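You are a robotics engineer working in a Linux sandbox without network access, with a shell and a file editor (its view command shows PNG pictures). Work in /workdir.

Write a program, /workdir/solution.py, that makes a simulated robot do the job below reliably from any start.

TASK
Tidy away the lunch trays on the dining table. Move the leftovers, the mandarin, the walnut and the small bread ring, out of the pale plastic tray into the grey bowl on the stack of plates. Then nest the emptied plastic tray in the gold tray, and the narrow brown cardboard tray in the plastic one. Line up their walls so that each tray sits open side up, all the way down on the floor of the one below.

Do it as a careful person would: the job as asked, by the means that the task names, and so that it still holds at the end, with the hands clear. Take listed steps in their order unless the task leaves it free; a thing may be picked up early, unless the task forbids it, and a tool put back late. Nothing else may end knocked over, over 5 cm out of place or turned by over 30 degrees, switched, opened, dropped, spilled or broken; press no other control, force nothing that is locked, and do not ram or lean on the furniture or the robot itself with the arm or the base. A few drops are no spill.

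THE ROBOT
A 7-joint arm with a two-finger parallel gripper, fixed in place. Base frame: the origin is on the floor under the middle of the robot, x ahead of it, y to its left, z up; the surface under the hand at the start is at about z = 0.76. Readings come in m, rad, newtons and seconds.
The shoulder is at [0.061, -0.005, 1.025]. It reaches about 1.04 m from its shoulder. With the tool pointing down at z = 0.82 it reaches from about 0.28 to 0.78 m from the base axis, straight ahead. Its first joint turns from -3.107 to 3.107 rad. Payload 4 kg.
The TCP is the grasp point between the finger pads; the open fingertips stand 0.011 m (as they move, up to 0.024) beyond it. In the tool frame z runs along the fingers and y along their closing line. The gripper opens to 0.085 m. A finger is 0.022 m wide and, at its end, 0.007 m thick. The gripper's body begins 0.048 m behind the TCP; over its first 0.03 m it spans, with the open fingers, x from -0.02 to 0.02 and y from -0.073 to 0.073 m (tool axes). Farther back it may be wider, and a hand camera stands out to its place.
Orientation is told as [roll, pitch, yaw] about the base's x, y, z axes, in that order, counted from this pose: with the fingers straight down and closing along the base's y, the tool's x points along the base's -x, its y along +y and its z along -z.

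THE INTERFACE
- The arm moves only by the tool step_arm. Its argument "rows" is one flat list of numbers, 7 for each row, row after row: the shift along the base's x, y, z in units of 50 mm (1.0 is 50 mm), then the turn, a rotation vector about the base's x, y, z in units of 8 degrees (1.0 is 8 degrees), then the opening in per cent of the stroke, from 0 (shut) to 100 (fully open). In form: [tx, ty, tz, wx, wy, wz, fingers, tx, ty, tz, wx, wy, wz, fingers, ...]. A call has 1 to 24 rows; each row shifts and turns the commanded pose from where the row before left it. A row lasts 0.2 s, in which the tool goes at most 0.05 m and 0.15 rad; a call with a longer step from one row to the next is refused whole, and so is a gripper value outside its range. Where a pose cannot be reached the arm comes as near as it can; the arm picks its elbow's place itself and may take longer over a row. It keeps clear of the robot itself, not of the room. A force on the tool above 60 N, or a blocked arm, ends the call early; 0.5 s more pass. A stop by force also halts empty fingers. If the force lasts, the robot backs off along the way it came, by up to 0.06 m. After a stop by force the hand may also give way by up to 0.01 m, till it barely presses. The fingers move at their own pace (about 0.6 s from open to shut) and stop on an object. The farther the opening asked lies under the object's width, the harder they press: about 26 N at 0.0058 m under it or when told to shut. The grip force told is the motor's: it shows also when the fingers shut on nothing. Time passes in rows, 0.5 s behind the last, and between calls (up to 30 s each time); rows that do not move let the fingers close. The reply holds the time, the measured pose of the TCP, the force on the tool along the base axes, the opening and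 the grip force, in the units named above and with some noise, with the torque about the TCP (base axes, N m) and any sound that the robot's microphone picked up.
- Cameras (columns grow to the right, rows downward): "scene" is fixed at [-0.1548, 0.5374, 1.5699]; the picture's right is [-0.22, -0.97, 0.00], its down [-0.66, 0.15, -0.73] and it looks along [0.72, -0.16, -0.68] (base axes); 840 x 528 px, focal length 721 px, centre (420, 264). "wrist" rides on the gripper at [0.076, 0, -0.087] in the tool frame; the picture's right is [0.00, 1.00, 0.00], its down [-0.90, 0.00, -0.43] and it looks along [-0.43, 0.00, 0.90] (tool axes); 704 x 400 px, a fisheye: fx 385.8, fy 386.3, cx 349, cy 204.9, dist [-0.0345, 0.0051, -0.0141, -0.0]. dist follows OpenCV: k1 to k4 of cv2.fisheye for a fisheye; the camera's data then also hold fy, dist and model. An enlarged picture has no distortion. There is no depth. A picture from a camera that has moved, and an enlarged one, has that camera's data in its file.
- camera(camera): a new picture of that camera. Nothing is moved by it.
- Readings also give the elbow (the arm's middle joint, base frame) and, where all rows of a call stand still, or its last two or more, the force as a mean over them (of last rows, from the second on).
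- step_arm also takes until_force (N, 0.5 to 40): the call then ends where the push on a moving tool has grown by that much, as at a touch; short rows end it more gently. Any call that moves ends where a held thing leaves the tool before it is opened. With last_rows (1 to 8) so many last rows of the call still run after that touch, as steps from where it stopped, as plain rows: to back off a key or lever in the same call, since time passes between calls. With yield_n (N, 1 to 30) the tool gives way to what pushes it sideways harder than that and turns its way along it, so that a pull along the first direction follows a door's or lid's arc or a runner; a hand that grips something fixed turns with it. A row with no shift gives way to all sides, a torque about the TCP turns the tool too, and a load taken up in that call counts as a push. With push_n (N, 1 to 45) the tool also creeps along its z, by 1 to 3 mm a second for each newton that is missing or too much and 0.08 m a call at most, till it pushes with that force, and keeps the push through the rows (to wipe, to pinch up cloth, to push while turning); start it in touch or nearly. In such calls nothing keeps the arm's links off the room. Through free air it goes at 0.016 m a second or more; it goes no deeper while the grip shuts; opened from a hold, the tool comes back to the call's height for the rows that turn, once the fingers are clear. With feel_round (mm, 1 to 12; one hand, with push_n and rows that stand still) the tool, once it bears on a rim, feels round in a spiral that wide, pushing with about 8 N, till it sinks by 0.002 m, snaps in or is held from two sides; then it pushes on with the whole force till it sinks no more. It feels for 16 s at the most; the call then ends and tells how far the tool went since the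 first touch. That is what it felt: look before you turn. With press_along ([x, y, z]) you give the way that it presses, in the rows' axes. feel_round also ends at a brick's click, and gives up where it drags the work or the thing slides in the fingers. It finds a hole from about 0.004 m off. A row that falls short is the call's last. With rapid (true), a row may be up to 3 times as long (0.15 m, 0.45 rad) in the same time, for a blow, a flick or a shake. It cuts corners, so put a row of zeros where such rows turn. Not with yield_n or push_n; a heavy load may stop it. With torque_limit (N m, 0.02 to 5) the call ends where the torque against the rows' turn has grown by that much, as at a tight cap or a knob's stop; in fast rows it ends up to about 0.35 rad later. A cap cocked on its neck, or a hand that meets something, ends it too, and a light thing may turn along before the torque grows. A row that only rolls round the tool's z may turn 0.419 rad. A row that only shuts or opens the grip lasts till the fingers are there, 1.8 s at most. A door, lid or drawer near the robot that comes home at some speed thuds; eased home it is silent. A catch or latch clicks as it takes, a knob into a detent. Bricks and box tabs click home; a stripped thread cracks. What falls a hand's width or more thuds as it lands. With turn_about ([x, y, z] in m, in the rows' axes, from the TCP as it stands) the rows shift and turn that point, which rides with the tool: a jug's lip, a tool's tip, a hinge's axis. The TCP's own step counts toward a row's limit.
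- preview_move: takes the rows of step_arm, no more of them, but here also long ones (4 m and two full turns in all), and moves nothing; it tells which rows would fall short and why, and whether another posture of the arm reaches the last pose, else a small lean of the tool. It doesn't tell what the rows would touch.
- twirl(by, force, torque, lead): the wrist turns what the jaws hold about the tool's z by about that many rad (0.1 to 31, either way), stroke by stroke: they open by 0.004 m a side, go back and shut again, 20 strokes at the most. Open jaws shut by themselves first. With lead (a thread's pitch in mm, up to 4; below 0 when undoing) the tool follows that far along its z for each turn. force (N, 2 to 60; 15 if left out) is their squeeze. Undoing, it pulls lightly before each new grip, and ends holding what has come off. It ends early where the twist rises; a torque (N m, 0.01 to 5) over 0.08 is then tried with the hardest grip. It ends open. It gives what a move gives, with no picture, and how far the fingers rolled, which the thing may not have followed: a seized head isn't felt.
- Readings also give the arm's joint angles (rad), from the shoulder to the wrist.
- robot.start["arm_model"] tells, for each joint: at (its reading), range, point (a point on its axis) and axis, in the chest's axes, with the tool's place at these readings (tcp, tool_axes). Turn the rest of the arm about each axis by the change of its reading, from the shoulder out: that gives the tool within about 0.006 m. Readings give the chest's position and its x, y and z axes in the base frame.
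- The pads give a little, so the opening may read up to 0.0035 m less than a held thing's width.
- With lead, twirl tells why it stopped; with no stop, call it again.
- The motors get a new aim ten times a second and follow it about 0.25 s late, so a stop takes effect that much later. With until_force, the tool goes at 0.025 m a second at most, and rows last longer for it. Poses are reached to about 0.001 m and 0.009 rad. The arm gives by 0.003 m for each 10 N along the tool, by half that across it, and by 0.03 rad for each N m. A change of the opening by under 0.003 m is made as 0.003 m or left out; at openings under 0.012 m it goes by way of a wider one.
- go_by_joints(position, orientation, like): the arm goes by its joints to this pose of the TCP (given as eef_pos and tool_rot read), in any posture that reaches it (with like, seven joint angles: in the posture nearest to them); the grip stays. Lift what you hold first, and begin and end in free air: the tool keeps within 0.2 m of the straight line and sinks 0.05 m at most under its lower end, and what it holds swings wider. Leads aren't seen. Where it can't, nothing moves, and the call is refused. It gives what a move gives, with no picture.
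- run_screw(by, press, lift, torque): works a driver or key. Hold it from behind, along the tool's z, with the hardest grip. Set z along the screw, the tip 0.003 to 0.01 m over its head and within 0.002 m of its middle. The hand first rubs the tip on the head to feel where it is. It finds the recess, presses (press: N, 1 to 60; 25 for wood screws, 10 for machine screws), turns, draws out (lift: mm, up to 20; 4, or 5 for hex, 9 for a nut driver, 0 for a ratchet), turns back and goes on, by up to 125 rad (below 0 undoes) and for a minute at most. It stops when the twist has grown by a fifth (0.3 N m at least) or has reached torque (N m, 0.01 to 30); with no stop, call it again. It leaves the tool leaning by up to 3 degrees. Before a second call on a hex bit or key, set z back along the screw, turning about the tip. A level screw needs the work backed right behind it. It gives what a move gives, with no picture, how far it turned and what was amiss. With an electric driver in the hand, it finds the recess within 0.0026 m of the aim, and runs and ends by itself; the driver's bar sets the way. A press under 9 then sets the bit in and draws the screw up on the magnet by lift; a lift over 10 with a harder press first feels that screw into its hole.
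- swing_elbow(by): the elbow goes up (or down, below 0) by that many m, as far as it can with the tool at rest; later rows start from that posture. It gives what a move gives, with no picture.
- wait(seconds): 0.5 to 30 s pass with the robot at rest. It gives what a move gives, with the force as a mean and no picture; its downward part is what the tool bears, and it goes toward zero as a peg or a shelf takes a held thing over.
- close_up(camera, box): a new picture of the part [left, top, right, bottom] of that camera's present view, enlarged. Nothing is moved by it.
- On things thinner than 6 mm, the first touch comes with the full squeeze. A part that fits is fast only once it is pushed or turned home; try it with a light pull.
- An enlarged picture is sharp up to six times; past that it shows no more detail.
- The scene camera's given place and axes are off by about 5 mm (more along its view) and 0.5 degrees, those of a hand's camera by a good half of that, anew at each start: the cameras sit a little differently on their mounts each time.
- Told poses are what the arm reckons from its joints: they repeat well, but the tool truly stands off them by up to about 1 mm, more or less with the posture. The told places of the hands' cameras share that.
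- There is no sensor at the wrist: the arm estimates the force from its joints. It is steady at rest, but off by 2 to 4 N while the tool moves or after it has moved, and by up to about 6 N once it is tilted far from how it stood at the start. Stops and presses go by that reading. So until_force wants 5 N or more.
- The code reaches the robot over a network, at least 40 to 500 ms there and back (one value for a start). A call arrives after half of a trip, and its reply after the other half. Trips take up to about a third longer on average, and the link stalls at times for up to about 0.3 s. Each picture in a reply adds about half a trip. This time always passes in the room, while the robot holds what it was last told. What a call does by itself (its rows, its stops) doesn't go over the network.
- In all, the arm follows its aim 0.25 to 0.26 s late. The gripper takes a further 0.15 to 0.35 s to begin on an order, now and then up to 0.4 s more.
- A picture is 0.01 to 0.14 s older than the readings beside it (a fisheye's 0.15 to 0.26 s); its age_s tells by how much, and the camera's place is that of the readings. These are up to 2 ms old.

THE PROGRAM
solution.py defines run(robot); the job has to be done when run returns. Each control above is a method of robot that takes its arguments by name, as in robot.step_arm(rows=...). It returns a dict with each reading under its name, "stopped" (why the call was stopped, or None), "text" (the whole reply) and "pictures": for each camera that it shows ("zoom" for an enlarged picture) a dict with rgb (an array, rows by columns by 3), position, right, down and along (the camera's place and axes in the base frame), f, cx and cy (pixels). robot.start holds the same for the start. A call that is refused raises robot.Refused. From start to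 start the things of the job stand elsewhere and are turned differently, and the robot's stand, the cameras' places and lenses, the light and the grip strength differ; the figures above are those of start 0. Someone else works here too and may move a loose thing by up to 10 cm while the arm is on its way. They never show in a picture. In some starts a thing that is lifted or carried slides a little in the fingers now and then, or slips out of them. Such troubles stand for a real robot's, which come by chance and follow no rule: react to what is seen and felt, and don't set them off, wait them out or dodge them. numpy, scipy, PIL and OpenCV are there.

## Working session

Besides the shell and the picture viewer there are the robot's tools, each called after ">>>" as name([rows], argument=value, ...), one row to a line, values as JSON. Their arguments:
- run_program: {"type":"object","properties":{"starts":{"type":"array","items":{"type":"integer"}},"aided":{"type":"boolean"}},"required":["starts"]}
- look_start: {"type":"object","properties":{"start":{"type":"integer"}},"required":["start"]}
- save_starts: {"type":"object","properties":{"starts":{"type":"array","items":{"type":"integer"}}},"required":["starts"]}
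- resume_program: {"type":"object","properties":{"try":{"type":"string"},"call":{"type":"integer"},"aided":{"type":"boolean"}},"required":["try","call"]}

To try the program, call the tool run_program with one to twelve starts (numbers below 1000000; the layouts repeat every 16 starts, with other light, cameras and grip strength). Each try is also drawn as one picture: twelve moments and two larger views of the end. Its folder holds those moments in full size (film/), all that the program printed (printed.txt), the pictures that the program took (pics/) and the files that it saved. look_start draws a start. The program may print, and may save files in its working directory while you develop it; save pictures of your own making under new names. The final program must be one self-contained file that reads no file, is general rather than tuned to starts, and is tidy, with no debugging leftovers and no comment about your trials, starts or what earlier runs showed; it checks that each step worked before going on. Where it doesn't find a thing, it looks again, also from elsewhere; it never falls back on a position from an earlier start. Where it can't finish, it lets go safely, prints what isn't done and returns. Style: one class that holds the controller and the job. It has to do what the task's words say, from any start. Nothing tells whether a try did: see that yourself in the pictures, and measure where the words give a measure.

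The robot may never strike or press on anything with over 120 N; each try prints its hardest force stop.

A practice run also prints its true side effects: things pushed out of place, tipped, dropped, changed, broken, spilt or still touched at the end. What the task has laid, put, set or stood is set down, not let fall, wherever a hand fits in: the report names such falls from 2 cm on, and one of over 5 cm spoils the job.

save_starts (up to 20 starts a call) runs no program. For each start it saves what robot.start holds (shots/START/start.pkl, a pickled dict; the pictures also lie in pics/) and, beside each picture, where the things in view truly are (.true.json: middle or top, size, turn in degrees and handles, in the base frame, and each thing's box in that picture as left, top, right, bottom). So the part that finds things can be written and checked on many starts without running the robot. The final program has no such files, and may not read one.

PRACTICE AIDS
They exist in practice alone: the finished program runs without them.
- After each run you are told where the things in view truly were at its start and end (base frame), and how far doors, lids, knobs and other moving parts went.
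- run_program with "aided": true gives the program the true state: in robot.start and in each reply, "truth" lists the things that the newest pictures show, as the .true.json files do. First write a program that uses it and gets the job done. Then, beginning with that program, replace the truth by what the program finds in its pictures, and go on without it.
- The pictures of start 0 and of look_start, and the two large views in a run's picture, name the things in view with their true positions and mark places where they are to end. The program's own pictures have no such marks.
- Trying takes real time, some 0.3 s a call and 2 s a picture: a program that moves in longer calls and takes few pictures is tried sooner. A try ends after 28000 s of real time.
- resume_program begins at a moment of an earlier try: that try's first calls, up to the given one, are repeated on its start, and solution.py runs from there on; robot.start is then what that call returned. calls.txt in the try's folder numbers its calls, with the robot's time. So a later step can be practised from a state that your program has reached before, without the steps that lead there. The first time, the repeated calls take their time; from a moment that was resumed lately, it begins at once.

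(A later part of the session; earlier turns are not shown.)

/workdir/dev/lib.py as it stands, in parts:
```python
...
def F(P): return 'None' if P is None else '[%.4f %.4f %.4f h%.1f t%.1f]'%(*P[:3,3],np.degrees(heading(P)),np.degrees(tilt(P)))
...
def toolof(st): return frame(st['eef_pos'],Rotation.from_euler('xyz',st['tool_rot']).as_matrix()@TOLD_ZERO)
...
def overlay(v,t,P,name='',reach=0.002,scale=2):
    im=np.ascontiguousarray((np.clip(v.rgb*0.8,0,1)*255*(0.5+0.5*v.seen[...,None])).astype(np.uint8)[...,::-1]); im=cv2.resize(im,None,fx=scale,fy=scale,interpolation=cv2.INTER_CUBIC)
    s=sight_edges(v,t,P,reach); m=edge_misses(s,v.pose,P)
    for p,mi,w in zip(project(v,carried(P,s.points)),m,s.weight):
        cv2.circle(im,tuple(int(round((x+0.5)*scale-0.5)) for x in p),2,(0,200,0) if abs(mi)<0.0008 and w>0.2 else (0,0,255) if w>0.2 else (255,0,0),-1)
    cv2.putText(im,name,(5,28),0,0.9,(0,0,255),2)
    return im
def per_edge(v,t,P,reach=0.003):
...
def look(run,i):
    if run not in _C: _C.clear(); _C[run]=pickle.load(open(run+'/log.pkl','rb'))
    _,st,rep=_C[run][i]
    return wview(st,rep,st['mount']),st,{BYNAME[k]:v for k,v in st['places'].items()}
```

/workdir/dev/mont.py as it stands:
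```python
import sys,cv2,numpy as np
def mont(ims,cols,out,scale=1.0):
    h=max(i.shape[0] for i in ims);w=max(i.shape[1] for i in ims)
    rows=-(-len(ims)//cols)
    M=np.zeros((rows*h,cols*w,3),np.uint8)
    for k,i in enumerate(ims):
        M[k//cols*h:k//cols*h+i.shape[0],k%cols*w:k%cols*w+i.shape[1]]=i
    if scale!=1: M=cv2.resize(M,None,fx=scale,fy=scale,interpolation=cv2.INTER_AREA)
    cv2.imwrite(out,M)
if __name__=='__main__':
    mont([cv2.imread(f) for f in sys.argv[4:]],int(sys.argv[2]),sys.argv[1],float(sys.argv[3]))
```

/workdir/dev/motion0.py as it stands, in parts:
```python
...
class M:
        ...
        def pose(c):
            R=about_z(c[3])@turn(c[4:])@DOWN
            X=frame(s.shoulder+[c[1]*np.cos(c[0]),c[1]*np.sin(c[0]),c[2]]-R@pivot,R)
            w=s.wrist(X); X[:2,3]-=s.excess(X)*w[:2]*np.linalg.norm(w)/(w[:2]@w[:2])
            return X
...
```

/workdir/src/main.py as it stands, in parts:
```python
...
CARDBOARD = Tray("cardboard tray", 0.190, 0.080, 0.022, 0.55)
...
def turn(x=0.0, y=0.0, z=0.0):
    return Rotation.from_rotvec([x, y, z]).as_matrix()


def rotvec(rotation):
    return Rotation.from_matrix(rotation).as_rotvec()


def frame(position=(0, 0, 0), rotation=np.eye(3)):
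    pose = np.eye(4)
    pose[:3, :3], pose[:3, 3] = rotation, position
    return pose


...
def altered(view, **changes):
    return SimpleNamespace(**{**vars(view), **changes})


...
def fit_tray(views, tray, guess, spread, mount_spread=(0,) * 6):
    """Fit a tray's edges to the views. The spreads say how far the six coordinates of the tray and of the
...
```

>>> run_program(starts=[2,3,4,7,9,10], aided=true)

```text
start 2: the program ran to its end; ended at 337 s after 171 calls; force stops 0; side effects: none; picture: runs/017_start2/film.png
truly, at the start (base frame, m): mandarin middle [0.474, 0.476, 0.785], turned -135.0 degrees; laid bowl top [0.266, 0.678, 0.778], turned -135.0 degrees; walnut middle [0.527, 0.359, 0.777], turned -135.0 degrees; hard bread ring middle [0.502, 0.417, 0.769], turned -135.0 degrees; fridge egg tray middle [0.502, 0.417, 0.772], turned -135.0 degrees; key tray top [0.666, 0.269, 0.764], turned -141.0 degrees; egg tray middle [0.278, 0.251, 0.771], turned 65.0 degrees; fridge egg tray top [0.502, 0.417, 0.764], turned -135.0 degrees; key tray middle [0.666, 0.269, 0.77], turned -141.0 degrees
truly, at the end (base frame, m): mandarin middle [0.276, 0.706, 0.801], turned 33.0 degrees; laid bowl top [0.266, 0.678, 0.778], turned -135.0 degrees; walnut middle [0.243, 0.664, 0.791], turned -125.0 degrees; hard bread ring middle [0.282, 0.653, 0.787], turned 92.0 degrees; fridge egg tray middle [0.67, 0.267, 0.776], turned 128.0 degrees; key tray top [0.666, 0.269, 0.764], turned -141.0 degrees; egg tray middle [0.67, 0.266, 0.779], turned 38.0 degrees; fridge egg tray top [0.67, 0.267, 0.768], turned 128.0 degrees; key tray middle [0.666, 0.269, 0.77], turned -141.0 degrees; pleated napkin middle [0.682, 0.549, 0.829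], turned -82.0 degrees; pleated napkin middle [0.635, 0.56, 0.829], turned -127.0 degrees; reed diffuser middle [0.806, 0.537, 0.885], turned -135.0 degrees; pleated napkin middle [0.723, 0.572, 0.829], turned -37.0 degrees; pleated napkin middle [0.612, 0.601, 0.829], turned -172.0 degrees; napkin stand middle [0.673, 0.61, 0.857], turned -127.0 degrees; pleated napkin middle [0.734, 0.618, 0.829], turned 8.0 degrees

start 3: the program ran to its end; ended at 268 s after 135 calls; force stops 0; side effects: none; picture: runs/017_start3/film.png
truly, at the start (base frame, m): mandarin middle [0.509, 0.44, 0.785], turned -135.0 degrees; laid bowl top [0.302, 0.643, 0.778], turned -135.0 degrees; walnut middle [0.562, 0.323, 0.777], turned -135.0 degrees; hard bread ring middle [0.537, 0.382, 0.769], turned -135.0 degrees; fridge egg tray middle [0.537, 0.382, 0.772], turned -135.0 degrees; key tray top [0.589, 0.098, 0.764], turned 44.0 degrees; egg tray middle [0.39, 0.239, 0.771], turned 3.0 degrees; fridge egg tray top [0.537, 0.382, 0.764], turned -135.0 degrees
truly, at the end (base frame, m): mandarin middle [0.309, 0.663, 0.799], turned 19.0 degrees; laid bowl top [0.302, 0.643, 0.778], turned -135.0 degrees; walnut middle [0.271, 0.63, 0.792], turned -127.0 degrees; hard bread ring middle [0.316, 0.612, 0.788], turned -97.0 degrees; fridge egg tray middle [0.594, 0.099, 0.777], turned 135.0 degrees; key tray top [0.589, 0.099, 0.764], turned 44.0 degrees; egg tray middle [0.594, 0.098, 0.779], turned 45.0 degrees; fridge egg tray top [0.594, 0.099, 0.768], turned 135.0 degrees; key tray middle [0.589, 0.099, 0.77], turned 44.0 degrees; pleated napkin middle [0.717, 0.513, 0.829], turned -82.0 degrees; pleated napkin middle [0.671, 0.524, 0.829],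 turned -127.0 degrees

start 4: the program ran to its end; ended at 239 s after 136 calls; force stops 0; side effects: none; picture: runs/017_start4/film.png
truly, at the start (base frame, m): mandarin middle [0.509, 0.44, 0.785], turned -135.0 degrees; laid bowl top [0.302, 0.643, 0.778], turned -135.0 degrees; walnut middle [0.562, 0.323, 0.777], turned -135.0 degrees; hard bread ring middle [0.537, 0.382, 0.769], turned -135.0 degrees; fridge egg tray middle [0.537, 0.382, 0.772], turned -135.0 degrees; key tray top [0.501, 0.063, 0.764], turned -153.0 degrees; egg tray middle [0.386, 0.276, 0.771], turned -16.0 degrees; fridge egg tray top [0.537, 0.382, 0.764], turned -135.0 degrees; key tray middle [0.501, 0.063, 0.77], turned -153.0 degrees
truly, at the end (base frame, m): mandarin middle [0.311, 0.666, 0.799], turned 29.0 degrees; laid bowl top [0.302, 0.643, 0.778], turned -135.0 degrees; walnut middle [0.272, 0.632, 0.792], turned -125.0 degrees; hard bread ring middle [0.316, 0.609, 0.789], turned -97.0 degrees; fridge egg tray middle [0.504, 0.069, 0.776], turned 117.0 degrees; key tray top [0.501, 0.063, 0.764], turned -153.0 degrees; egg tray middle [0.502, 0.069, 0.779], turned 27.0 degrees; fridge egg tray top [0.504, 0.069, 0.768], turned 117.0 degrees; key tray middle [0.501, 0.063, 0.77], turned -153.0 degrees

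start 7: the program ran to its end; ended at 252 s after 154 calls; force stops 0; side effects: none; picture: runs/017_start7/film.png
truly, at the start (base frame, m): mandarin middle [0.509, 0.44, 0.785], turned -135.0 degrees; laid bowl top [0.302, 0.643, 0.778], turned -135.0 degrees; walnut middle [0.562, 0.323, 0.777], turned -135.0 degrees; hard bread ring middle [0.537, 0.382, 0.769], turned -135.0 degrees; fridge egg tray middle [0.537, 0.382, 0.772], turned -135.0 degrees; key tray top [0.471, 0.096, 0.764], turned -40.0 degrees; egg tray middle [0.339, 0.24, 0.771], turned -135.0 degrees; fridge egg tray top [0.537, 0.382, 0.764], turned -135.0 degrees
truly, at the end (base frame, m): mandarin middle [0.312, 0.666, 0.799], turned 28.0 degrees; laid bowl top [0.302, 0.643, 0.778], turned -135.0 degrees; walnut middle [0.277, 0.629, 0.791], turned -127.0 degrees; hard bread ring middle [0.317, 0.611, 0.788], turned -102.0 degrees; fridge egg tray middle [0.474, 0.094, 0.777], turned -130.0 degrees; key tray top [0.469, 0.093, 0.764], turned -40.0 degrees; egg tray middle [0.475, 0.096, 0.779], turned 140.0 degrees; fridge egg tray top [0.474, 0.094, 0.768], turned -130.0 degrees; key tray middle [0.469, 0.093, 0.77], turned -40.0 degrees

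start 9: the program ran to its end; ended at 298 s after 146 calls; force stops 0; side effects: none; picture: runs/017_start9/film.png
truly, at the start (base frame, m): mandarin middle [0.509, 0.44, 0.785], turned -135.0 degrees; laid bowl top [0.302, 0.643, 0.778], turned -135.0 degrees; walnut middle [0.562, 0.323, 0.777], turned -135.0 degrees; hard bread ring middle [0.537, 0.382, 0.769], turned -135.0 degrees; fridge egg tray middle [0.537, 0.382, 0.772], turned -135.0 degrees; key tray top [0.689, 0.182, 0.764], turned -39.0 degrees; egg tray middle [0.39, 0.225, 0.771], turned -123.0 degrees; fridge egg tray top [0.537, 0.382, 0.764], turned -135.0 degrees; pleated napkin middle [0.671, 0.524, 0.829], turned -127.0 degrees; pleated napkin middle [0.647, 0.566, 0.829], turned -172.0 degrees; key tray middle [0.689, 0.182, 0.77], turned -39.0 degrees; pleated napkin middle [0.717, 0.513, 0.829], turned -82.0 degrees
truly, at the end (base frame, m): mandarin middle [0.309, 0.665, 0.799], turned 19.0 degrees; laid bowl top [0.302, 0.643, 0.778], turned -135.0 degrees; walnut middle [0.273, 0.632, 0.792], turned -128.0 degrees; hard bread ring middle [0.316, 0.613, 0.788], turned -96.0 degrees; fridge egg tray middle [0.692, 0.179, 0.776], turned -130.0 degrees; key tray top [0.687, 0.179, 0.764], turned -40.0 degrees; egg tray middle [0.691, 0.179, 0.779], turned -40.0 degrees; fridge egg tray top [0.692, 0.179, 0.768], turned -130.0 degrees; key tray middle [0.687, 0.179, 0.77], turned -40.0 degrees; pleated napkin middle [0.717, 0.513, 0.829], turned -82.0 degrees; pleated napkin middle [0.671, 0.524, 0.829], turned -127.0 degrees; reed diffuser middle [0.842, 0.502, 0.885], turned -135.0 degrees; pleated napkin middle [0.758, 0.537, 0.829], turned -37.0 degrees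; pleated napkin middle [0.647, 0.566, 0.829], turned -172.0 degrees; napkin stand middle [0.709, 0.574, 0.857], turned -127.0 degrees; pleated napkin middle [0.77, 0.583, 0.829], turned 8.0 degrees

start 10: the program ran to its end; ended at 241 s after 143 calls; force stops 0; side effects: none; picture: runs/017_start10/film.png
truly, at the start (base frame, m): mandarin middle [0.621, -0.049, 0.785], turned 180.0 degrees; laid bowl top [0.618, 0.241, 0.778], turned 180.0 degrees; walnut middle [0.576, -0.169, 0.777], turned 180.0 degrees; hard bread ring middle [0.6, -0.11, 0.769], turned 180.0 degrees; fridge egg tray middle [0.6, -0.11, 0.772], turned 180.0 degrees; key tray top [0.588, -0.357, 0.764], turned 5.0 degrees; egg tray middle [0.341, -0.141, 0.771], turned 17.0 degrees; fridge egg tray top [0.6, -0.11, 0.764], turned 180.0 degrees; soup bowl middle [0.618, 0.241, 0.805], turned 180.0 degrees; side plate middle [0.622, 0.231, 0.779], turned 180.0 degrees; dinner plate middle [0.624, 0.229, 0.775], turned 180.0 degrees; round place mat middle [0.622, 0.233, 0.762], turned 180.0 degrees
truly, at the end (base frame, m): mandarin middle [0.639, 0.252, 0.799], turned 175.0 degrees; laid bowl top [0.618, 0.241, 0.778], turned 180.0 degrees; walnut middle [0.586, 0.252, 0.791], turned -178.0 degrees; hard bread ring middle [0.604, 0.209, 0.788], turned -142.0 degrees; fridge egg tray middle [0.585, -0.361, 0.777], turned 94.0 degrees; key tray top [0.587, -0.354, 0.764], turned 4.0 degrees; egg tray middle [0.586, -0.362, 0.779], turned 4.0 degrees; fridge egg tray top [0.585, -0.361, 0.768], turned 94.0 degrees; key tray middle [0.587, -0.354, 0.77], turned 4.0 degrees; pleated napkin middle [0.82, -0.145, 0.829], turned -127.0 degrees; pleated napkin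 middle [0.795, -0.104, 0.829], turned -172.0 degrees; reed diffuser middle [0.9, -0.241, 0.885], turned 180.0 degrees; pleated napkin middle [0.866, -0.157, 0.829], turned -82.0 degrees; pleated napkin middle [0.808, -0.058, 0.829], turned 143.0 degrees; napkin stand middle [0.857, -0.095, 0.857], turned -172.0 degrees; pleated napkin middle [0.906, -0.132, 0.829], turned -37.0 degrees
```

```bash
cd /workdir; cat > dev/sum.sh <<'E'
#!/bin/bash
# compact digest of runs
for d in "$@"; do echo "== $d"; sed 's/ *$//' $d/printed.txt | awk '
/^STEP/ {step=$0; shown=0; next}
/MOVED|BIG|Starting this|Giving up|Not done|Traceback|Error|left the tool|blocked|sound|hear|slipped/ || (/ spot / && step !~ /get_ready/) || (/held \[/ && big($0)) || (/measure .* None/ && /tray|bowl/) { if(!shown){print step; shown=1}; print substr($0,1,210) }
function big(l,  a,n,i,s){ s=l; sub(/.*slid/,"",s); gsub(/[\[\]]/," ",s); n=split(s,a," "); for(i=1;i<=3;i++) if(a[i]>3||a[i]<-3) return 1; for(i=4;i<=6;i++) if(a[i]>2.5||a[i]<-2.5) return 1; return 0}
'; done
E
chmod +x dev/sum.sh; dev/sum.sh runs/017_*; for d in runs/017_*; do grep -h STEP $d/printed.txt | awk '{printf "%s ", $NF}'; echo; done
```

```text
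== runs/017_start10
STEP get_ready t=0.0
   spot gold tray [0.5960 -0.3530 0.7800 h6.0 t0.0] err(8.0 4.0 0.0 |1.0) BIG
   spot cardboard tray [0.3440 -0.1490 0.7820 h18.0 t0.0] err(3.0 -8.0 0.0 |1.0) BIG
   spot bowl [0.6250 0.2300 0.8380 h0.0 t0.0] err(7.0 -11.0 0.0 |0.0) BIG
Starting this step again: the views of the cardboard tray do not agree.
STEP nest plastic tray t=146.6
   MOVED gold tray [0.5880 -0.3570 0.7800 h5.0 t0.0] -> [0.5870 -0.3540 0.7800 h4.0 t0.0]
STEP nest cardboard tray t=187.5
   MOVED plastic tray [0.5880 -0.3610 0.7890 h-176.0 t0.0] -> [0.5850 -0.3610 0.7895 h-176.0 t0.0]
== runs/017_start2
STEP get_ready t=0.0
   spot gold tray [0.6800 0.2800 0.7800 h39.0 t0.0] err(14.0 11.0 0.0 |0.0) BIG
   spot plastic tray [0.5090 0.4300 0.7850 h-45.0 t0.0] err(7.0 13.0 0.0 |0.0) BIG
   spot cardboard tray [0.2870 0.2590 0.7820 h63.0 t0.0] err(9.0 8.0 0.0 |-2.0) BIG
   spot bowl [0.2900 0.6900 0.8380 h0.0 t0.0] err(24.0 12.0 0.0 |0.0) BIG
STEP nest plastic tray t=156.7
   held [0.6695 0.2665 0.8275 h-141.5 t4.4] err(-0.5 -1.5 1.5 |-0.5) slid [ 0.1 -0.8 -2.8] [-1.9  4.  -0. ]
STEP nest cardboard tray t=200.9
   held [0.6662 0.2632 0.8283 h38.5 t3.8] err(0.2 -0.8 0.3 |0.5) slid [-0.3  0.2 -3.2] [ 0.5 -3.9 -0.1]
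   held [0.6650 0.2631 0.8266 h38.3 t0.7] err(-0.0 0.1 0.6 |0.3) slid [-0.3  0.3 -3.3] [ 0.5 -3.3 -0.1]
Starting this step again: the cardboard tray does not go all the way down.
== runs/017_start3
STEP get_ready t=0.0
   spot plastic tray [0.5270 0.3790 0.7850 h-45.0 t0.0] err(-10.0 -3.0 0.0 |0.0) BIG
   spot cardboard tray [0.3890 0.2320 0.7820 h3.0 t0.0] err(-1.0 -7.0 0.0 |0.0) BIG
   spot bowl [0.3050 0.6350 0.8380 h0.0 t0.0] err(3.0 -8.0 0.0 |0.0) BIG
== runs/017_start4
STEP get_ready t=0.0
   spot gold tray [0.5120 0.0610 0.7800 h27.0 t0.0] err(11.0 -2.0 0.0 |0.0) BIG
   spot plastic tray [0.5450 0.3820 0.7850 h-45.0 t0.0] err(8.0 0.0 0.0 |0.0) BIG
   spot cardboard tray [0.4010 0.2680 0.7820 h-15.0 t0.0] err(15.0 -8.0 0.0 |1.0) BIG
   spot bowl [0.3200 0.6350 0.8380 h0.0 t0.0] err(18.0 -8.0 0.0 |0.0) BIG
STEP nest cardboard tray t=179.7
   held [0.4979 0.0651 0.8279 h27.6 t3.1] err(-0.1 -0.9 0.9 |-0.4) slid [-0.6 -0.5 -2.9] [-0.4 -3.2  0. ]
   MOVED plastic tray [0.5010 0.0670 0.7890 h-153.0 t0.0] -> [0.5040 0.0690 0.7885 h-153.0 t0.0]
   held [0.5130 0.0735 0.7914 h27.1 t0.3] err(11.0 4.5 1.4 |0.1) BIG slid [11.4  0.4  0.1] [-0.  -0.3 -0. ]
== runs/017_start7
STEP get_ready t=0.0
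   spot gold tray [0.4610 0.0880 0.7800 h-39.0 t0.0] err(-10.0 -8.0 0.0 |1.0) BIG
   spot plastic tray [0.5240 0.3760 0.7850 h-45.0 t0.0] err(-13.0 -6.0 0.0 |0.0) BIG
   spot cardboard tray [0.3320 0.2290 0.7820 h45.0 t0.0] err(-7.0 -11.0 0.0 |0.0) BIG
   spot bowl [0.3050 0.6300 0.8380 h0.0 t0.0] err(3.0 -13.0 0.0 |0.0) BIG
STEP clear_leftover walnut t=61.8
   measure walnut [0.5638 0.3289 0.7779 h-165.0 t0.0] err(1.8 5.9 0.9 |-30.0) BIG
STEP nest plastic tray t=130.0
   MOVED gold tray [0.4710 0.0960 0.7800 h-40.0 t0.0] -> [0.4690 0.0930 0.7800 h-40.0 t0.0]
STEP nest cardboard tray t=169.5
   MOVED cardboard tray [0.3390 0.2400 0.7820 h-135.0 t0.0] -> [0.3920 0.2690 0.7820 h-135.0 t0.0]
Starting this step again: the cardboard tray is not where it was.
   MOVED cardboard tray [0.3920 0.2690 0.7820 h-135.0 t0.0] -> [0.4250 0.2870 0.7820 h-135.0 t0.0]
   mv t=196.7 n7 [0.4739 0.2817 0.8363 h45.4 t0.2] e [-0.3  0.5 -1.6] tw 0.19 q3 -0.24 q7 0.02 F [-0.4, 0.1, -1.1] ask 0.0 gap 0.0/36.3 stopped in row 7: the held thing left the tool; the commanded pose is
Starting this step again: the cardboard tray slipped out of the fingers.
STEP clear_leftover walnut t=240.0
   measure walnut [0.2802 0.6344 0.7915 h40.0 t0.0] err(3.2 5.4 0.5 |-13.0) BIG
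== runs/017_start9
STEP get_ready t=0.0
   spot gold tray [0.6800 0.1660 0.7800 h-39.0 t0.0] err(-9.0 -16.0 0.0 |0.0) BIG
   spot plastic tray [0.5270 0.3670 0.7850 h-45.0 t0.0] err(-10.0 -15.0 0.0 |0.0) BIG
   spot cardboard tray [0.3890 0.2080 0.7820 h57.0 t0.0] err(-1.0 -17.0 0.0 |0.0) BIG
   spot bowl [0.3050 0.6250 0.8380 h0.0 t0.0] err(3.0 -18.0 0.0 |0.0) BIG
STEP nest plastic tray t=151.7
   MOVED gold tray [0.6890 0.1820 0.7800 h-39.0 t0.0] -> [0.6870 0.1790 0.7800 h-40.0 t0.0]
STEP nest cardboard tray t=201.9
   MOVED cardboard tray [0.3900 0.2250 0.7820 h-123.0 t0.0] -> [0.3970 0.1430 0.7820 h-123.0 t0.0]
Starting this step again: the cardboard tray is not where it was.
   measure cardboard tray None
t=0.0 t=41.3 t=78.6 t=112.1 t=146.6 t=187.5 t=223.6 t=229.1 t=230.1 t=231.0 t=237.6 
t=0.0 t=26.5 t=74.0 t=112.5 t=156.7 t=200.9 t=314.4 t=320.4 t=322.1 t=323.8 t=331.5 
t=0.0 t=23.8 t=72.2 t=109.6 t=148.4 t=195.5 t=240.6 t=247.2 t=250.6 t=254.0 t=262.5 
t=0.0 t=21.8 t=65.6 t=99.6 t=135.6 t=179.7 t=218.9 t=224.7 t=227.1 t=228.1 t=235.1 
t=0.0 t=21.9 t=61.8 t=94.8 t=130.0 t=169.5 t=234.5 t=240.0 t=240.9 t=242.0 t=248.8 
t=0.0 t=21.4 t=70.1 t=108.4 t=151.7 t=201.9 t=273.4 t=280.1 t=281.9 t=283.7 t=292.9 
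```

```bash
cd /workdir; p(){ sed 's/ *$//' $1/printed.txt | sed -E 's/ e \[[^]]*\] tw [-0-9.]+ q3 [-0-9.]+ q7 [-0-9.]+//' | awk -v a="$2" -v b="$3" '$0~a{on=1} on&&$0~b{exit} on' | cut -c1-170; }; declare -f p > dev/p.sh; p runs/017_start7 'STEP nest cardboard' 'STEP clear'; echo; p runs/017_start10 'STEP get' 'STEP clear'
```

```text
STEP nest cardboard tray t=169.5
   mv t=171.0 n1 [0.4962 0.0863 0.9590 h-25.3 t0.0] F [-1.8, 0.4, -0.8] ask 85.0 gap 85.3/0.0
   look 25
     fit plastic tray [0.4738 0.0965 0.7895 h-40.0 t0.0] 0.93 208
   measure plastic tray [0.4738 0.0965 0.7895 h-40.0 t0.0] err(1.8 -0.5 0.5 |-0.0)
   mv t=173.9 n8 [0.3653 0.2432 0.9520 h4.5 t0.0] F [-0.9, 0.1, -0.3] ask 85.0 gap 84.8/0.0
   look 26
     fit cardboard tray [0.3408 0.2424 0.7814 h45.0 t0.0] 1.00 88
   measure cardboard tray [0.3408 0.2424 0.7814 h45.0 t0.0] err(1.8 2.4 -0.6 |-0.0)
   mv t=176.6 n8 [0.3882 0.2360 0.8460 h45.0 t0.0] F [-1.2, -0.8, 0.2] ask 26.0 gap 26.4/0.0
   look 27
   MOVED cardboard tray [0.3390 0.2400 0.7820 h-135.0 t0.0] -> [0.3920 0.2690 0.7820 h-135.0 t0.0]
Starting this step again: the cardboard tray is not where it was.
   mv t=177.8 n2 [0.3886 0.2358 0.9200 h44.7 t0.1] F [-1.1, 0.9, 0.3] ask 26.0 gap 26.4/0.1
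   mv t=181.1 n7 [0.4970 0.1059 0.9590 h22.0 t0.0] F [-1.4, 0.9, 0.4] ask 85.0 gap 85.3/0.1
   look 28
   MOVED cardboard tray [0.3920 0.2690 0.7820 h-135.0 t0.0] -> [0.4250 0.2870 0.7820 h-135.0 t0.0]
     fit plastic tray [0.4736 0.0961 0.7894 h-40.3 t0.0] 0.78 202
   measure plastic tray [0.4736 0.0961 0.7894 h-40.3 t0.0] err(1.6 -0.9 0.4 |-0.3)
   mv t=185.3 n8 [0.3570 0.2615 0.9520 h49.7 t0.0] F [-1.3, 0.9, 0.2] ask 85.0 gap 85.3/0.1
   look 29
     fit cardboard tray [0.4262 0.2880 0.7827 h45.0 t0.0] 1.00 57
   measure cardboard tray [0.4262 0.2880 0.7827 h45.0 t0.0] err(1.2 1.0 0.7 |-0.0)
   mv t=188.0 n4 [0.4433 0.3063 0.9520 h47.0 t0.0] F [-1.9, 0.7, -1.2] ask 85.0 gap 85.3/0.0
   look 30
     fit cardboard tray [0.4261 0.2882 0.7823 h45.1 t0.0] 1.00 88
   measure cardboard tray [0.4261 0.2882 0.7823 h45.1 t0.0] err(1.1 1.2 0.3 |0.1)
   mv t=190.0 n4 [0.4735 0.2819 0.8469 h45.1 t0.0] F [-1.3, 1.5, 0.9] ask 26.0 gap 26.4/0.1
   look 31
   confirm cardboard tray [0.4262 0.2873 0.7825 h45.2 t0.0] err(1.2 0.3 0.5 |0.2)
   mv t=191.1 n2 [0.4736 0.2811 0.8172 h45.2 t0.0] F [-0.7, -0.4, 1.0] ask 26.0 gap 26.4/0.1
   mv t=193.7 n10 [0.4736 0.2811 0.7922 h45.2 t0.0] F [-0.5, 1.0, 0.8] ask 26.0 gap 26.4/0.0
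   mv t=195.0 n1 [0.4738 0.2818 0.7919 h45.4 t0.2] F [-0.4, 0.6, -0.1] ask 0.0 gap 4.0/41.0
   mv t=196.7 n7 [0.4739 0.2817 0.8363 h45.4 t0.2] F [-0.4, 0.1, -1.1] ask 0.0 gap 0.0/36.3 stopped in row 7: the held thing left the tool; the commanded pose is
Starting this step again: the cardboard tray slipped out of the fingers.
   mv t=198.2 n4 [0.4736 0.2822 0.9200 h45.4 t0.2] F [-0.4, -0.2, -0.5] ask 0.0 gap 0.0/36.2
   mv t=200.3 n7 [0.4965 0.1062 0.9590 h23.9 t0.0] F [-1.3, 2.0, 0.5] ask 85.0 gap 84.8/0.1
   look 32
     fit plastic tray [0.4730 0.0971 0.7894 h-40.0 t0.0] 0.80 204
   measure plastic tray [0.4730 0.0971 0.7894 h-40.0 t0.0] err(1.0 0.1 0.4 |0.0)
   mv t=203.8 n8 [0.4425 0.3066 0.9520 h48.6 t0.0] F [-1.7, 0.2, 0.5] ask 85.0 gap 84.8/0.1
   look 33
     fit cardboard tray [0.4283 0.2873 0.7821 h46.0 t0.0] 1.00 88
   measure cardboard tray [0.4283 0.2873 0.7821 h46.0 t0.0] err(0.3 1.3 0.1 |0.0)
   mv t=206.2 n4 [0.4758 0.2818 0.8467 h46.0 t0.0] F [-2.3, 1.2, 1.5] ask 26.0 gap 26.4/0.2
   look 34
   confirm cardboard tray [0.4284 0.2864 0.7823 h46.2 t0.0] err(0.4 0.4 0.3 |0.2)
   mv t=207.5 n3 [0.4759 0.2810 0.8170 h46.2 t0.0] F [-1.5, 0.6, 0.9] ask 26.0 gap 26.4/0.1
   mv t=210.1 n10 [0.4759 0.2810 0.7920 h46.2 t0.0] F [-0.9, 0.4, 1.3] ask 26.0 gap 26.4/0.1
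   mv t=211.4 n1 [0.4757 0.2809 0.7915 h46.1 t0.3] F [-0.8, 0.4, 1.3] ask 0.0 gap 4.0/40.9
   mv t=213.4 n7 [0.4757 0.2809 0.8361 h46.1 t0.2] F [-1.8, 0.8, -1.0] ask 0.0 gap 4.0/40.6
   look 35
   held [0.4284 0.2863 0.8281 h46.2 t0.2] err(0.4 0.3 0.1 |0.2) slid [-0.7 -0.  -0. ] [-0.  -0.1  0. ]
   mv t=217.3 n16 [0.4682 0.0517 0.8401 h-40.0 t0.2] F [-1.2, 1.0, -0.3] ask 0.0 gap 4.0/41.1
   look 36
   held [0.4691 0.0994 0.8311 h-39.7 t0.2] err(0.1 -0.6 0.1 |0.3) slid [-0.   0.2  0. ] [ 0.  -0.1  0. ]
   confirm plastic tray [0.4730 0.0965 0.7895 h-39.9 t0.0] err(1.0 -0.5 0.5 |0.1)
   mv t=218.4 n2 [0.4696 0.0497 0.8299 h-40.0 t3.5] F [-1.5, 1.5, 0.2] ask 0.0 gap 4.0/40.8
   mv t=220.3 n7 [0.4696 0.0497 0.8169 h-40.0 t3.5] F [-0.1, 1.0, 0.6] ask 0.0 gap 4.0/41.1
   mv t=221.9 n5 [0.4750 0.0452 0.8169 h-40.0 t3.5] F [-1.9, 1.3, 0.7] ask 0.0 gap 4.0/41.0
   mv t=223.6 n6 [0.4738 0.0461 0.8110 h-40.0 t0.2] F [-1.8, 1.6, 0.2] ask 0.0 gap 4.0/41.2
   mv t=226.0 n9 [0.4727 0.0471 0.7970 h-40.0 t0.2] F [-1.8, 1.1, 6.1] ask 0.0 gap 4.0/40.8
   look 37
   held [0.4740 0.0967 0.7908 h-40.0 t0.2] err(-1.0 0.7 0.8 |0.0) slid [-1.4 -0.2  0.1] [0.1 0.1 0. ]
   mv t=228.0 n1 [0.4733 0.0478 0.7997 h-40.1 t0.3] F [-1.1, 0.8, 0.0] ask 12.0 gap 12.0/0.0
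   mv t=229.6 n5 [0.4735 0.0477 0.8398 h-40.0 t0.2] F [-1.3, 1.0, -1.1] ask 12.0 gap 12.0/0.1
   mv t=231.5 n3 [0.4724 0.0483 0.9200 h-40.0 t0.2] F [-0.7, 1.2, 0.7] ask 12.0 gap 12.0/0.0
   mv t=232.9 n2 [0.4938 0.0827 0.9590 h-33.5 t0.0] F [-0.9, 0.3, -0.1] ask 85.0 gap 85.3/0.1
   look 38
     fit plastic tray [0.4756 0.0944 0.7896 h-40.1 t0.0] 0.93 214
   measure plastic tray [0.4756 0.0944 0.7896 h-40.1 t0.0] err(1.6 0.4 0.6 |-0.1)
   mv t=234.5 n1 [0.4954 0.0838 0.9600 h-31.0 t0.0] F [-1.2, 1.2, 0.7] ask 85.0 gap 85.3/0.1
   look 39
     fit cardboard tray [0.4770 0.0959 0.7906 h-39.9 t0.0] 1.00 88
   measure cardboard tray [0.4770 0.0959 0.7906 h-39.9 t0.0] err(2.0 -0.1 0.6 |0.1)

STEP get_ready t=0.0
   scene 0
   spot gold tray [0.5960 -0.3530 0.7800 h6.0 t0.0] err(8.0 4.0 0.0 |1.0) BIG
   spot plastic tray [0.6020 -0.1070 0.7850 h-90.0 t0.0] err(2.0 3.0 0.0 |0.0)
   spot cardboard tray [0.3440 -0.1490 0.7820 h18.0 t0.0] err(3.0 -8.0 0.0 |1.0) BIG
   spot bowl [0.6250 0.2300 0.8380 h0.0 t0.0] err(7.0 -11.0 0.0 |0.0) BIG
   mv t=13.1 n10 [0.3374 -0.1249 0.9520 h105.4 t0.0] F [-1.6, 0.6, -0.8] ask 85.0 gap 85.1/0.0
   look 1
     fit cardboard tray [0.3403 -0.1377 0.7872 h16.6 t0.0] 1.00 88
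   measure cardboard tray [0.3403 -0.1377 0.7872 h16.6 t0.0] err(-0.7 3.3 5.2 |-0.4)
   mv t=17.6 n17 [0.3648 -0.1326 0.9072 h11.7 t0.0] F [-1.3, -1.4, -0.7] ask 85.0 gap 85.1/0.1
   look 2
   mv t=18.5 n1 [0.3653 -0.1321 0.9200 h12.0 t0.5] F [-0.3, 0.7, -1.7] ask 85.0 gap 85.1/0.1
   mv t=22.4 n17 [0.3446 -0.1623 0.9572 h-79.9 t0.0] F [-2.0, 1.3, -0.7] ask 85.0 gap 85.1/0.0
   look 3
Starting this step again: the views of the cardboard tray do not agree.
   scene 4
   mv t=28.0 n6 [0.3508 -0.1604 0.9520 h-65.1 t0.0] F [-1.9, -1.6, -0.8] ask 85.0 gap 85.1/0.0
   look 5
     fit cardboard tray [0.3428 -0.1461 0.7876 h16.9 t0.0] 1.00 88
   measure cardboard tray [0.3428 -0.1461 0.7876 h16.9 t0.0] err(1.8 -5.1 5.6 |-0.1)
   mv t=32.5 n17 [0.3202 -0.1568 0.9076 h-154.8 t0.0] F [0.8, -0.7, 0.7] ask 85.0 gap 85.1/0.1
   look 6
   mv t=33.3 n1 [0.3201 -0.1567 0.9200 h-154.7 t0.2] F [-2.4, 1.2, -1.6] ask 85.0 gap 85.1/0.0
   mv t=41.3 n34 [0.3648 -0.1341 0.9576 h28.6 t0.0] F [-1.6, -2.0, -1.9] ask 85.0 gap 85.1/0.1
   look 7
   mount [-1.1  1.6  7.9] [-2.1  0.8  0.5]
```

```bash
cd /workdir; . dev/p.sh;  p runs/017_start2 'STEP nest cardboard' 'STEP clear' | head -60
```

```text
STEP nest cardboard tray t=200.9
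   mv t=203.1 n1 [0.6843 0.2754 0.9599 h31.4 t2.3] F [-0.4, 2.2, 1.3] ask 85.0 gap 84.8/0.0
   look 25
     fit plastic tray [0.6692 0.2653 0.7890 h-141.3 t0.0] 0.99 218
   measure plastic tray [0.6692 0.2653 0.7890 h-141.3 t0.0] err(0.2 0.3 0.0 |0.7)
   mv t=208.1 n15 [0.2929 0.2722 0.9520 h56.3 t0.0] F [1.6, 0.7, -1.3] ask 85.0 gap 84.8/0.1
   look 26
     fit cardboard tray [0.2788 0.2517 0.7824 h64.5 t0.0] 0.77 83
   measure cardboard tray [0.2788 0.2517 0.7824 h64.5 t0.0] err(0.8 0.7 0.4 |-0.5)
   mv t=211.4 n4 [0.2570 0.2942 0.8471 h64.5 t0.0] F [0.5, 0.1, -0.4] ask 26.0 gap 26.4/0.1
   look 27
   confirm cardboard tray [0.2785 0.2512 0.7823 h64.5 t0.0] err(0.5 0.2 0.3 |-0.5)
   mv t=213.2 n2 [0.2567 0.2937 0.8170 h64.5 t0.0] F [1.3, -0.2, -1.3] ask 26.0 gap 26.4/0.0
   mv t=216.0 n10 [0.2567 0.2937 0.7920 h64.5 t0.0] F [1.1, 0.9, 0.5] ask 26.0 gap 26.4/0.0
   mv t=217.4 n1 [0.2567 0.2943 0.7928 h64.4 t0.3] F [1.2, 1.1, 0.5] ask 0.0 gap 4.1/31.9
   mv t=219.6 n7 [0.2566 0.2942 0.8374 h64.4 t0.3] F [1.0, 2.5, -2.2] ask 0.0 gap 4.1/31.6
   look 28
   held [0.2781 0.2503 0.8266 h64.4 t0.2] err(1.1 -0.7 0.6 |0.4) slid [-0.5 -0.3 -0.4] [ 0.  -0.2 -0. ]
   mv t=226.8 n25 [0.6653 0.3116 0.8417 h38.6 t0.2] F [-1.6, 0.0, 0.4] ask 0.0 gap 4.1/32.3
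   look 29
   held [0.6662 0.2632 0.8283 h38.5 t3.8] err(0.2 -0.8 0.3 |0.5) slid [-0.3  0.2 -3.2] [ 0.5 -3.9 -0.1]
   confirm plastic tray [0.6686 0.2647 0.7891 h-141.4 t0.0] err(-0.4 -0.3 0.1 |0.6)
   mv t=229.1 n4 [0.6673 0.3130 0.8322 h38.6 t7.4] F [-0.5, 0.6, -0.5] ask 0.0 gap 4.1/31.6
   mv t=231.1 n6 [0.6673 0.3130 0.8192 h38.6 t7.4] F [1.5, 0.3, 5.7] ask 0.0 gap 4.1/32.3
   mv t=232.4 n2 [0.6652 0.3120 0.8429 h38.4 t8.0] F [0.2, -0.7, -0.5] ask 0.0 gap 4.1/31.9
   look 30
   held [0.6650 0.2631 0.8266 h38.3 t0.7] err(-0.0 0.1 0.6 |0.3) slid [-0.3  0.3 -3.3] [ 0.5 -3.3 -0.1]
   mv t=233.9 n1 [0.6665 0.3122 0.8437 h38.7 t7.3] F [0.1, -0.2, 0.6] ask 0.0 gap 4.1/32.4
   look 31
   held [0.6661 0.2619 0.8305 h38.8 t0.2] err(0.1 -0.1 0.5 |-0.2) slid [-0.1  0.   0.5] [-0.1 -0.2  0. ]
   confirm plastic tray [0.6682 0.2646 0.7890 h-141.3 t0.0] err(0.2 -0.4 0.0 |-0.3)
   mv t=235.7 n2 [0.6678 0.3135 0.8327 h38.9 t11.0] F [1.0, -0.1, 1.5] ask 0.0 gap 4.1/32.3
   mv t=236.9 n1 [0.6678 0.3135 0.8327 h38.9 t11.0] F [0.4, 0.2, 1.0] ask 0.0 gap 4.1/32.3
   mv t=239.5 n10 [0.6678 0.3135 0.8197 h38.9 t11.0] F [-0.4, 0.9, 0.5] ask 0.0 gap 4.1/31.8
   mv t=241.0 n2 [0.6638 0.3113 0.8409 h39.0 t9.3] F [0.0, 0.0, 0.6] ask 0.0 gap 4.1/32.3
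   look 32
   held [0.6620 0.2602 0.8288 h38.9 t1.5] err(0.0 0.2 0.8 |-0.1) slid [ 0.1  0.1 -0.6] [ 0.1  0.  -0. ]
   mv t=242.6 n1 [0.6661 0.3121 0.8436 h38.8 t7.5] F [0.6, 0.5, 1.9] ask 0.0 gap 4.1/31.5
   look 33
   held [0.6654 0.2621 0.8317 h38.4 t0.1] err(0.4 0.1 0.7 |0.4) slid [-0.3 -0.4  0.6] [-0.1 -0.1 -0. ]
   confirm plastic tray [0.6678 0.2642 0.7889 h-141.3 t0.0] err(-0.2 -0.8 -0.1 |-0.3)
   mv t=244.3 n2 [0.6676 0.3135 0.8327 h38.8 t11.1] F [1.1, 0.7, 2.4] ask 0.0 gap 4.1/32.6
   mv t=245.5 n1 [0.6676 0.3135 0.8327 h38.8 t11.1] F [0.5, 0.8, 1.6] ask 0.0 gap 4.1/31.5
   mv t=246.8 n1 [0.6676 0.3135 0.8327 h38.8 t11.1] F [0.7, 0.9, 0.9] ask 0.0 gap 4.1/32.0
   mv t=249.0 n10 [0.6676 0.3135 0.8197 h38.8 t11.1] F [0.3, 1.7, 1.0] ask 0.0 gap 4.1/31.5
   mv t=250.2 n2 [0.6635 0.3114 0.8408 h38.7 t9.3] F [0.9, 0.8, -1.0] ask 0.0 gap 4.1/31.7
   mv t=251.2 n1 [0.6628 0.3108 0.8409 h38.7 t9.2] F [0.9, 0.8, -1.0] ask 0.0 gap 4.1/31.7
   mv t=257.9 n25 [0.2572 0.2968 0.8391 h64.6 t7.6] F [2.1, 2.1, 0.2] ask 0.0 gap 4.1/32.0
Starting this step again: the cardboard tray does not go all the way down.
   mv t=262.1 n17 [0.2578 0.2964 0.7941 h64.3 t7.7] F [0.1, 1.0, 3.6] ask 0.0 gap 4.1/32.0
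   mv t=263.8 n1 [0.2574 0.2971 0.7957 h64.3 t7.3] F [0.3, 1.8, 0.0] ask 12.0 gap 12.1/0.1
   mv t=265.8 n5 [0.2574 0.2969 0.8345 h64.4 t7.5] F [-0.4, 0.6, 1.1] ask 12.0 gap 12.1/0.2
   mv t=267.4 n4 [0.2575 0.2969 0.9200 h64.2 t7.4] F [0.4, 0.1, 0.3] ask 12.0 gap 12.1/0.0
   mv t=271.5 n16 [0.6832 0.2741 0.9599 h30.3 t2.3] F [-0.9, 0.1, 0.7] ask 85.0 gap 85.2/0.0
   look 34
     fit plastic tray [0.6689 0.2657 0.7891 h-141.3 t0.0] 1.00 220
   measure plastic tray [0.6689 0.2657 0.7891 h-141.3 t0.0] err(0.9 0.7 0.1 |-0.3)
   mv t=276.4 n15 [0.2923 0.2717 0.9520 h55.4 t0.0] F [1.1, 1.3, -0.1] ask 85.0 gap 85.2/0.1
   look 35
     fit cardboard tray [0.2787 0.2520 0.7825 h64.2 t0.0] 0.82 84
```

```bash
cd /workdir; sed 's/ *$//' runs/017_start2/printed.txt | awk '/look 29/{on=1} /look 34/{exit} on' | grep mv | cut -c1-260 | head -16; grep -n -B3 -A3 "230\.\|231\.\|236\.\|239\." runs/017_start2/calls.txt | cut -c1-330 | head -20
```

```text
   mv t=229.1 n4 [0.6673 0.3130 0.8322 h38.6 t7.4] e [ 0.3 -0.2 -0.4] tw 0.18 q3 -0.03 q7 0.18 F [-0.5, 0.6, -0.5] ask 0.0 gap 4.1/31.6
   mv t=231.1 n6 [0.6673 0.3130 0.8192 h38.6 t7.4] e [-2.1 -1.   3.8] tw 0.18 q3 -0.03 q7 0.18 F [1.5, 0.3, 5.7] ask 0.0 gap 4.1/32.3
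   mv t=232.4 n2 [0.6652 0.3120 0.8429 h38.4 t8.0] e [ 1.2  1.  -3.2] tw 0.18 q3 -0.03 q7 0.18 F [0.2, -0.7, -0.5] ask 0.0 gap 4.1/31.9
   mv t=233.9 n1 [0.6665 0.3122 0.8437 h38.7 t7.3] e [ 0.7 -0.2 -1.1] tw 0.19 q3 -0.03 q7 0.19 F [0.1, -0.2, 0.6] ask 0.0 gap 4.1/32.4
   mv t=235.7 n2 [0.6678 0.3135 0.8327 h38.9 t11.0] e [-2.1 -1.1  6.4] tw 0.18 q3 0.03 q7 0.20 F [1.0, -0.1, 1.5] ask 0.0 gap 4.1/32.3
   mv t=236.9 n1 [0.6678 0.3135 0.8327 h38.9 t11.0] e [-3.6 -1.5  5.4] tw 0.18 q3 0.04 q7 0.20 F [0.4, 0.2, 1.0] ask 0.0 gap 4.1/32.3
   mv t=239.5 n10 [0.6678 0.3135 0.8197 h38.9 t11.0] e [-4.  -2.2  8.2] tw 0.18 q3 0.13 q7 0.20 F [-0.4, 0.9, 0.5] ask 0.0 gap 4.1/31.8
   mv t=241.0 n2 [0.6638 0.3113 0.8409 h39.0 t9.3] e [-0.6 -0.9 -0.4] tw 0.18 q3 0.13 q7 0.20 F [0.0, 0.0, 0.6] ask 0.0 gap 4.1/32.3
   mv t=242.6 n1 [0.6661 0.3121 0.8436 h38.8 t7.5] e [0.7 0.5 0.1] tw 0.18 q3 0.13 q7 0.20 F [0.6, 0.5, 1.9] ask 0.0 gap 4.1/31.5
   mv t=244.3 n2 [0.6676 0.3135 0.8327 h38.8 t11.1] e [-2.4 -1.4  6.9] tw 0.17 q3 0.17 q7 0.19 F [1.1, 0.7, 2.4] ask 0.0 gap 4.1/32.6
   mv t=245.5 n1 [0.6676 0.3135 0.8327 h38.8 t11.1] e [-2.7 -1.8  5.9] tw 0.17 q3 0.17 q7 0.20 F [0.5, 0.8, 1.6] ask 0.0 gap 4.1/31.5
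   mv t=246.8 n1 [0.6676 0.3135 0.8327 h38.8 t11.1] e [-3.2 -2.4  6.2] tw 0.18 q3 0.19 q7 0.20 F [0.7, 0.9, 0.9] ask 0.0 gap 4.1/32.0
   mv t=249.0 n10 [0.6676 0.3135 0.8197 h38.8 t11.1] e [-4.1 -2.1 11. ] tw 0.18 q3 0.30 q7 0.20 F [0.3, 1.7, 1.0] ask 0.0 gap 4.1/31.5
   mv t=250.2 n2 [0.6635 0.3114 0.8408 h38.7 t9.3] e [-0.7 -0.6  0.1] tw 0.18 q3 0.30 q7 0.20 F [0.9, 0.8, -1.0] ask 0.0 gap 4.1/31.7
   mv t=251.2 n1 [0.6628 0.3108 0.8409 h38.7 t9.2] e [-0.2 -0.1 -0.2] tw 0.18 q3 0.30 q7 0.20 F [0.9, 0.8, -1.0] ask 0.0 gap 4.1/31.7
   mv t=257.9 n25 [0.2572 0.2968 0.8391 h64.6 t7.6] e [ 0.6 -0.4 -0.2] tw 0.11 q3 0.18 q7 0.20 F [2.1, 2.1, 0.2] ask 0.0 gap 4.1/32.0
104-104 226.8 s step_arm
105-105 227.1 s camera
106-106 229.1 s step_arm
107:107 231.1 s step_arm
108-108 232.4 s step_arm
109-109 232.7 s camera
110-110 233.9 s step_arm
111-111 234.2 s camera
112-112 235.7 s step_arm
113:113 236.9 s step_arm
114:114 239.5 s step_arm
115-115 241.0 s step_arm
116-116 241.4 s camera
117-117 242.6 s step_arm
```

```bash
cd /workdir; grep -h "mount" runs/017_*/printed.txt; cat > dev/t4.py <<'E'
exec(open('dev/lib.py').read())
run='runs/017_start10'
vs=[look(run,i)[0] for i in (1,2,3)]
G=frame((0.3403,-0.1377,0.782),turn(z=np.radians(16.6)))
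M=np.eye(4)
for k in range(3):
    f=fit_tray([altered(v,pose=v.pose@M) for v in vs],CARDBOARD,G,(0.02,0.02,0,0,0,0.1),(0.004,)*3+(0.008,)*3)
    M=M@f.mount; G=f.pose
    print(F(G),M[:3,3]*1e3,rotvec(M[:3,:3])*1e3,f.support,[round(fit_tray([altered(v,pose=v.pose@M)],CARDBOARD,G,(0.001,)*6).support,2) for v in vs])
ims=[overlay(altered(v,pose=v.pose@M),CARDBOARD,G,scale=1) for v in vs]
import re
L=open('runs/017_start4/printed.txt').read().split('\n')
k=[i for i,l in enumerate(L) if 'slid [11.4' in l][0]; i=int([l for l in L[:k] if 'look' in l][-1].split()[1])
v,st,pl=look('runs/017_start4',i); P=toolof(st)@st['in_hand']
f=fit_tray([v],CARDBOARD,P,(0.01, 0.002, 0.005, 0.04, 0.1, 0.01)); print(i,F(P),F(f.pose),f.support,f.count)
for e in per_edge(v,CARDBOARD,P): print(e)
ims.append(overlay(v,CARDBOARD,f.pose,scale=1))
mont(ims,2,'dev/m.png')
E
python3 dev/t4.py
```

```text
   mount [-1.1  1.6  7.9] [-2.1  0.8  0.5]
   mount [1.2 0.4 3.6] [-3.1 -1.9 -1.4]
   mount [ 2.5  0.  -4.5] [-0.7  3.9  1.1]
   mount [-2.  -0.2  3.5] [-5.3 -1.  -0.6]
   mount [ 0.9 -1.8 -0.9] [-4.5  4.5  2.5]
   mount [-1.   1.4 -2.8] [-5.   4.3  4.2]
[0.3408 -0.1419 0.7820 h16.6 t0.0] [-0.27  1.29  6.72] [-0.71 -1.31 -0.23] 0.6666666666666666 [np.float64(1.0), np.float64(0.55), np.float64(0.97)]
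[0.3408 -0.1420 0.7820 h16.6 t0.0] [-0.1  1.7  6.9] [ 0.7  -1.89 -0.16] 0.6666666666666666 [np.float64(1.0), np.float64(0.55), np.float64(0.97)]
[0.3408 -0.1420 0.7820 h16.6 t0.0] [0.01 2.07 6.96] [ 2.05 -2.29  0.04] 0.6818181818181818 [np.float64(1.0), np.float64(0.5), np.float64(0.97)]
30 [0.5031 0.0679 0.7914 h27.1 t0.1] [0.5021 0.0676 0.7916 h27.3 t0.4] 0.5454545454545454 27
(array([-0. , -1. ,  0.3, -0.3]), np.int64(6), np.int64(6), np.float64(-0.24999999999994818), np.float64(3.469446951953614e-15), np.float64(0.04131996605833761))
(array([ 0. ,  1. ,  0.3, -0.3]), np.int64(16), np.int64(16), np.float64(0.7499999999996954), np.float64(0.09757809372497367), np.float64(0.8407673456335529))
(array([  1. ,   0. ,   0.3, -18. ]), np.int64(11), np.int64(11), np.float64(-0.9999999999999731), np.float64(0.9124936318129419), np.float64(-0.1457851102361427))
```

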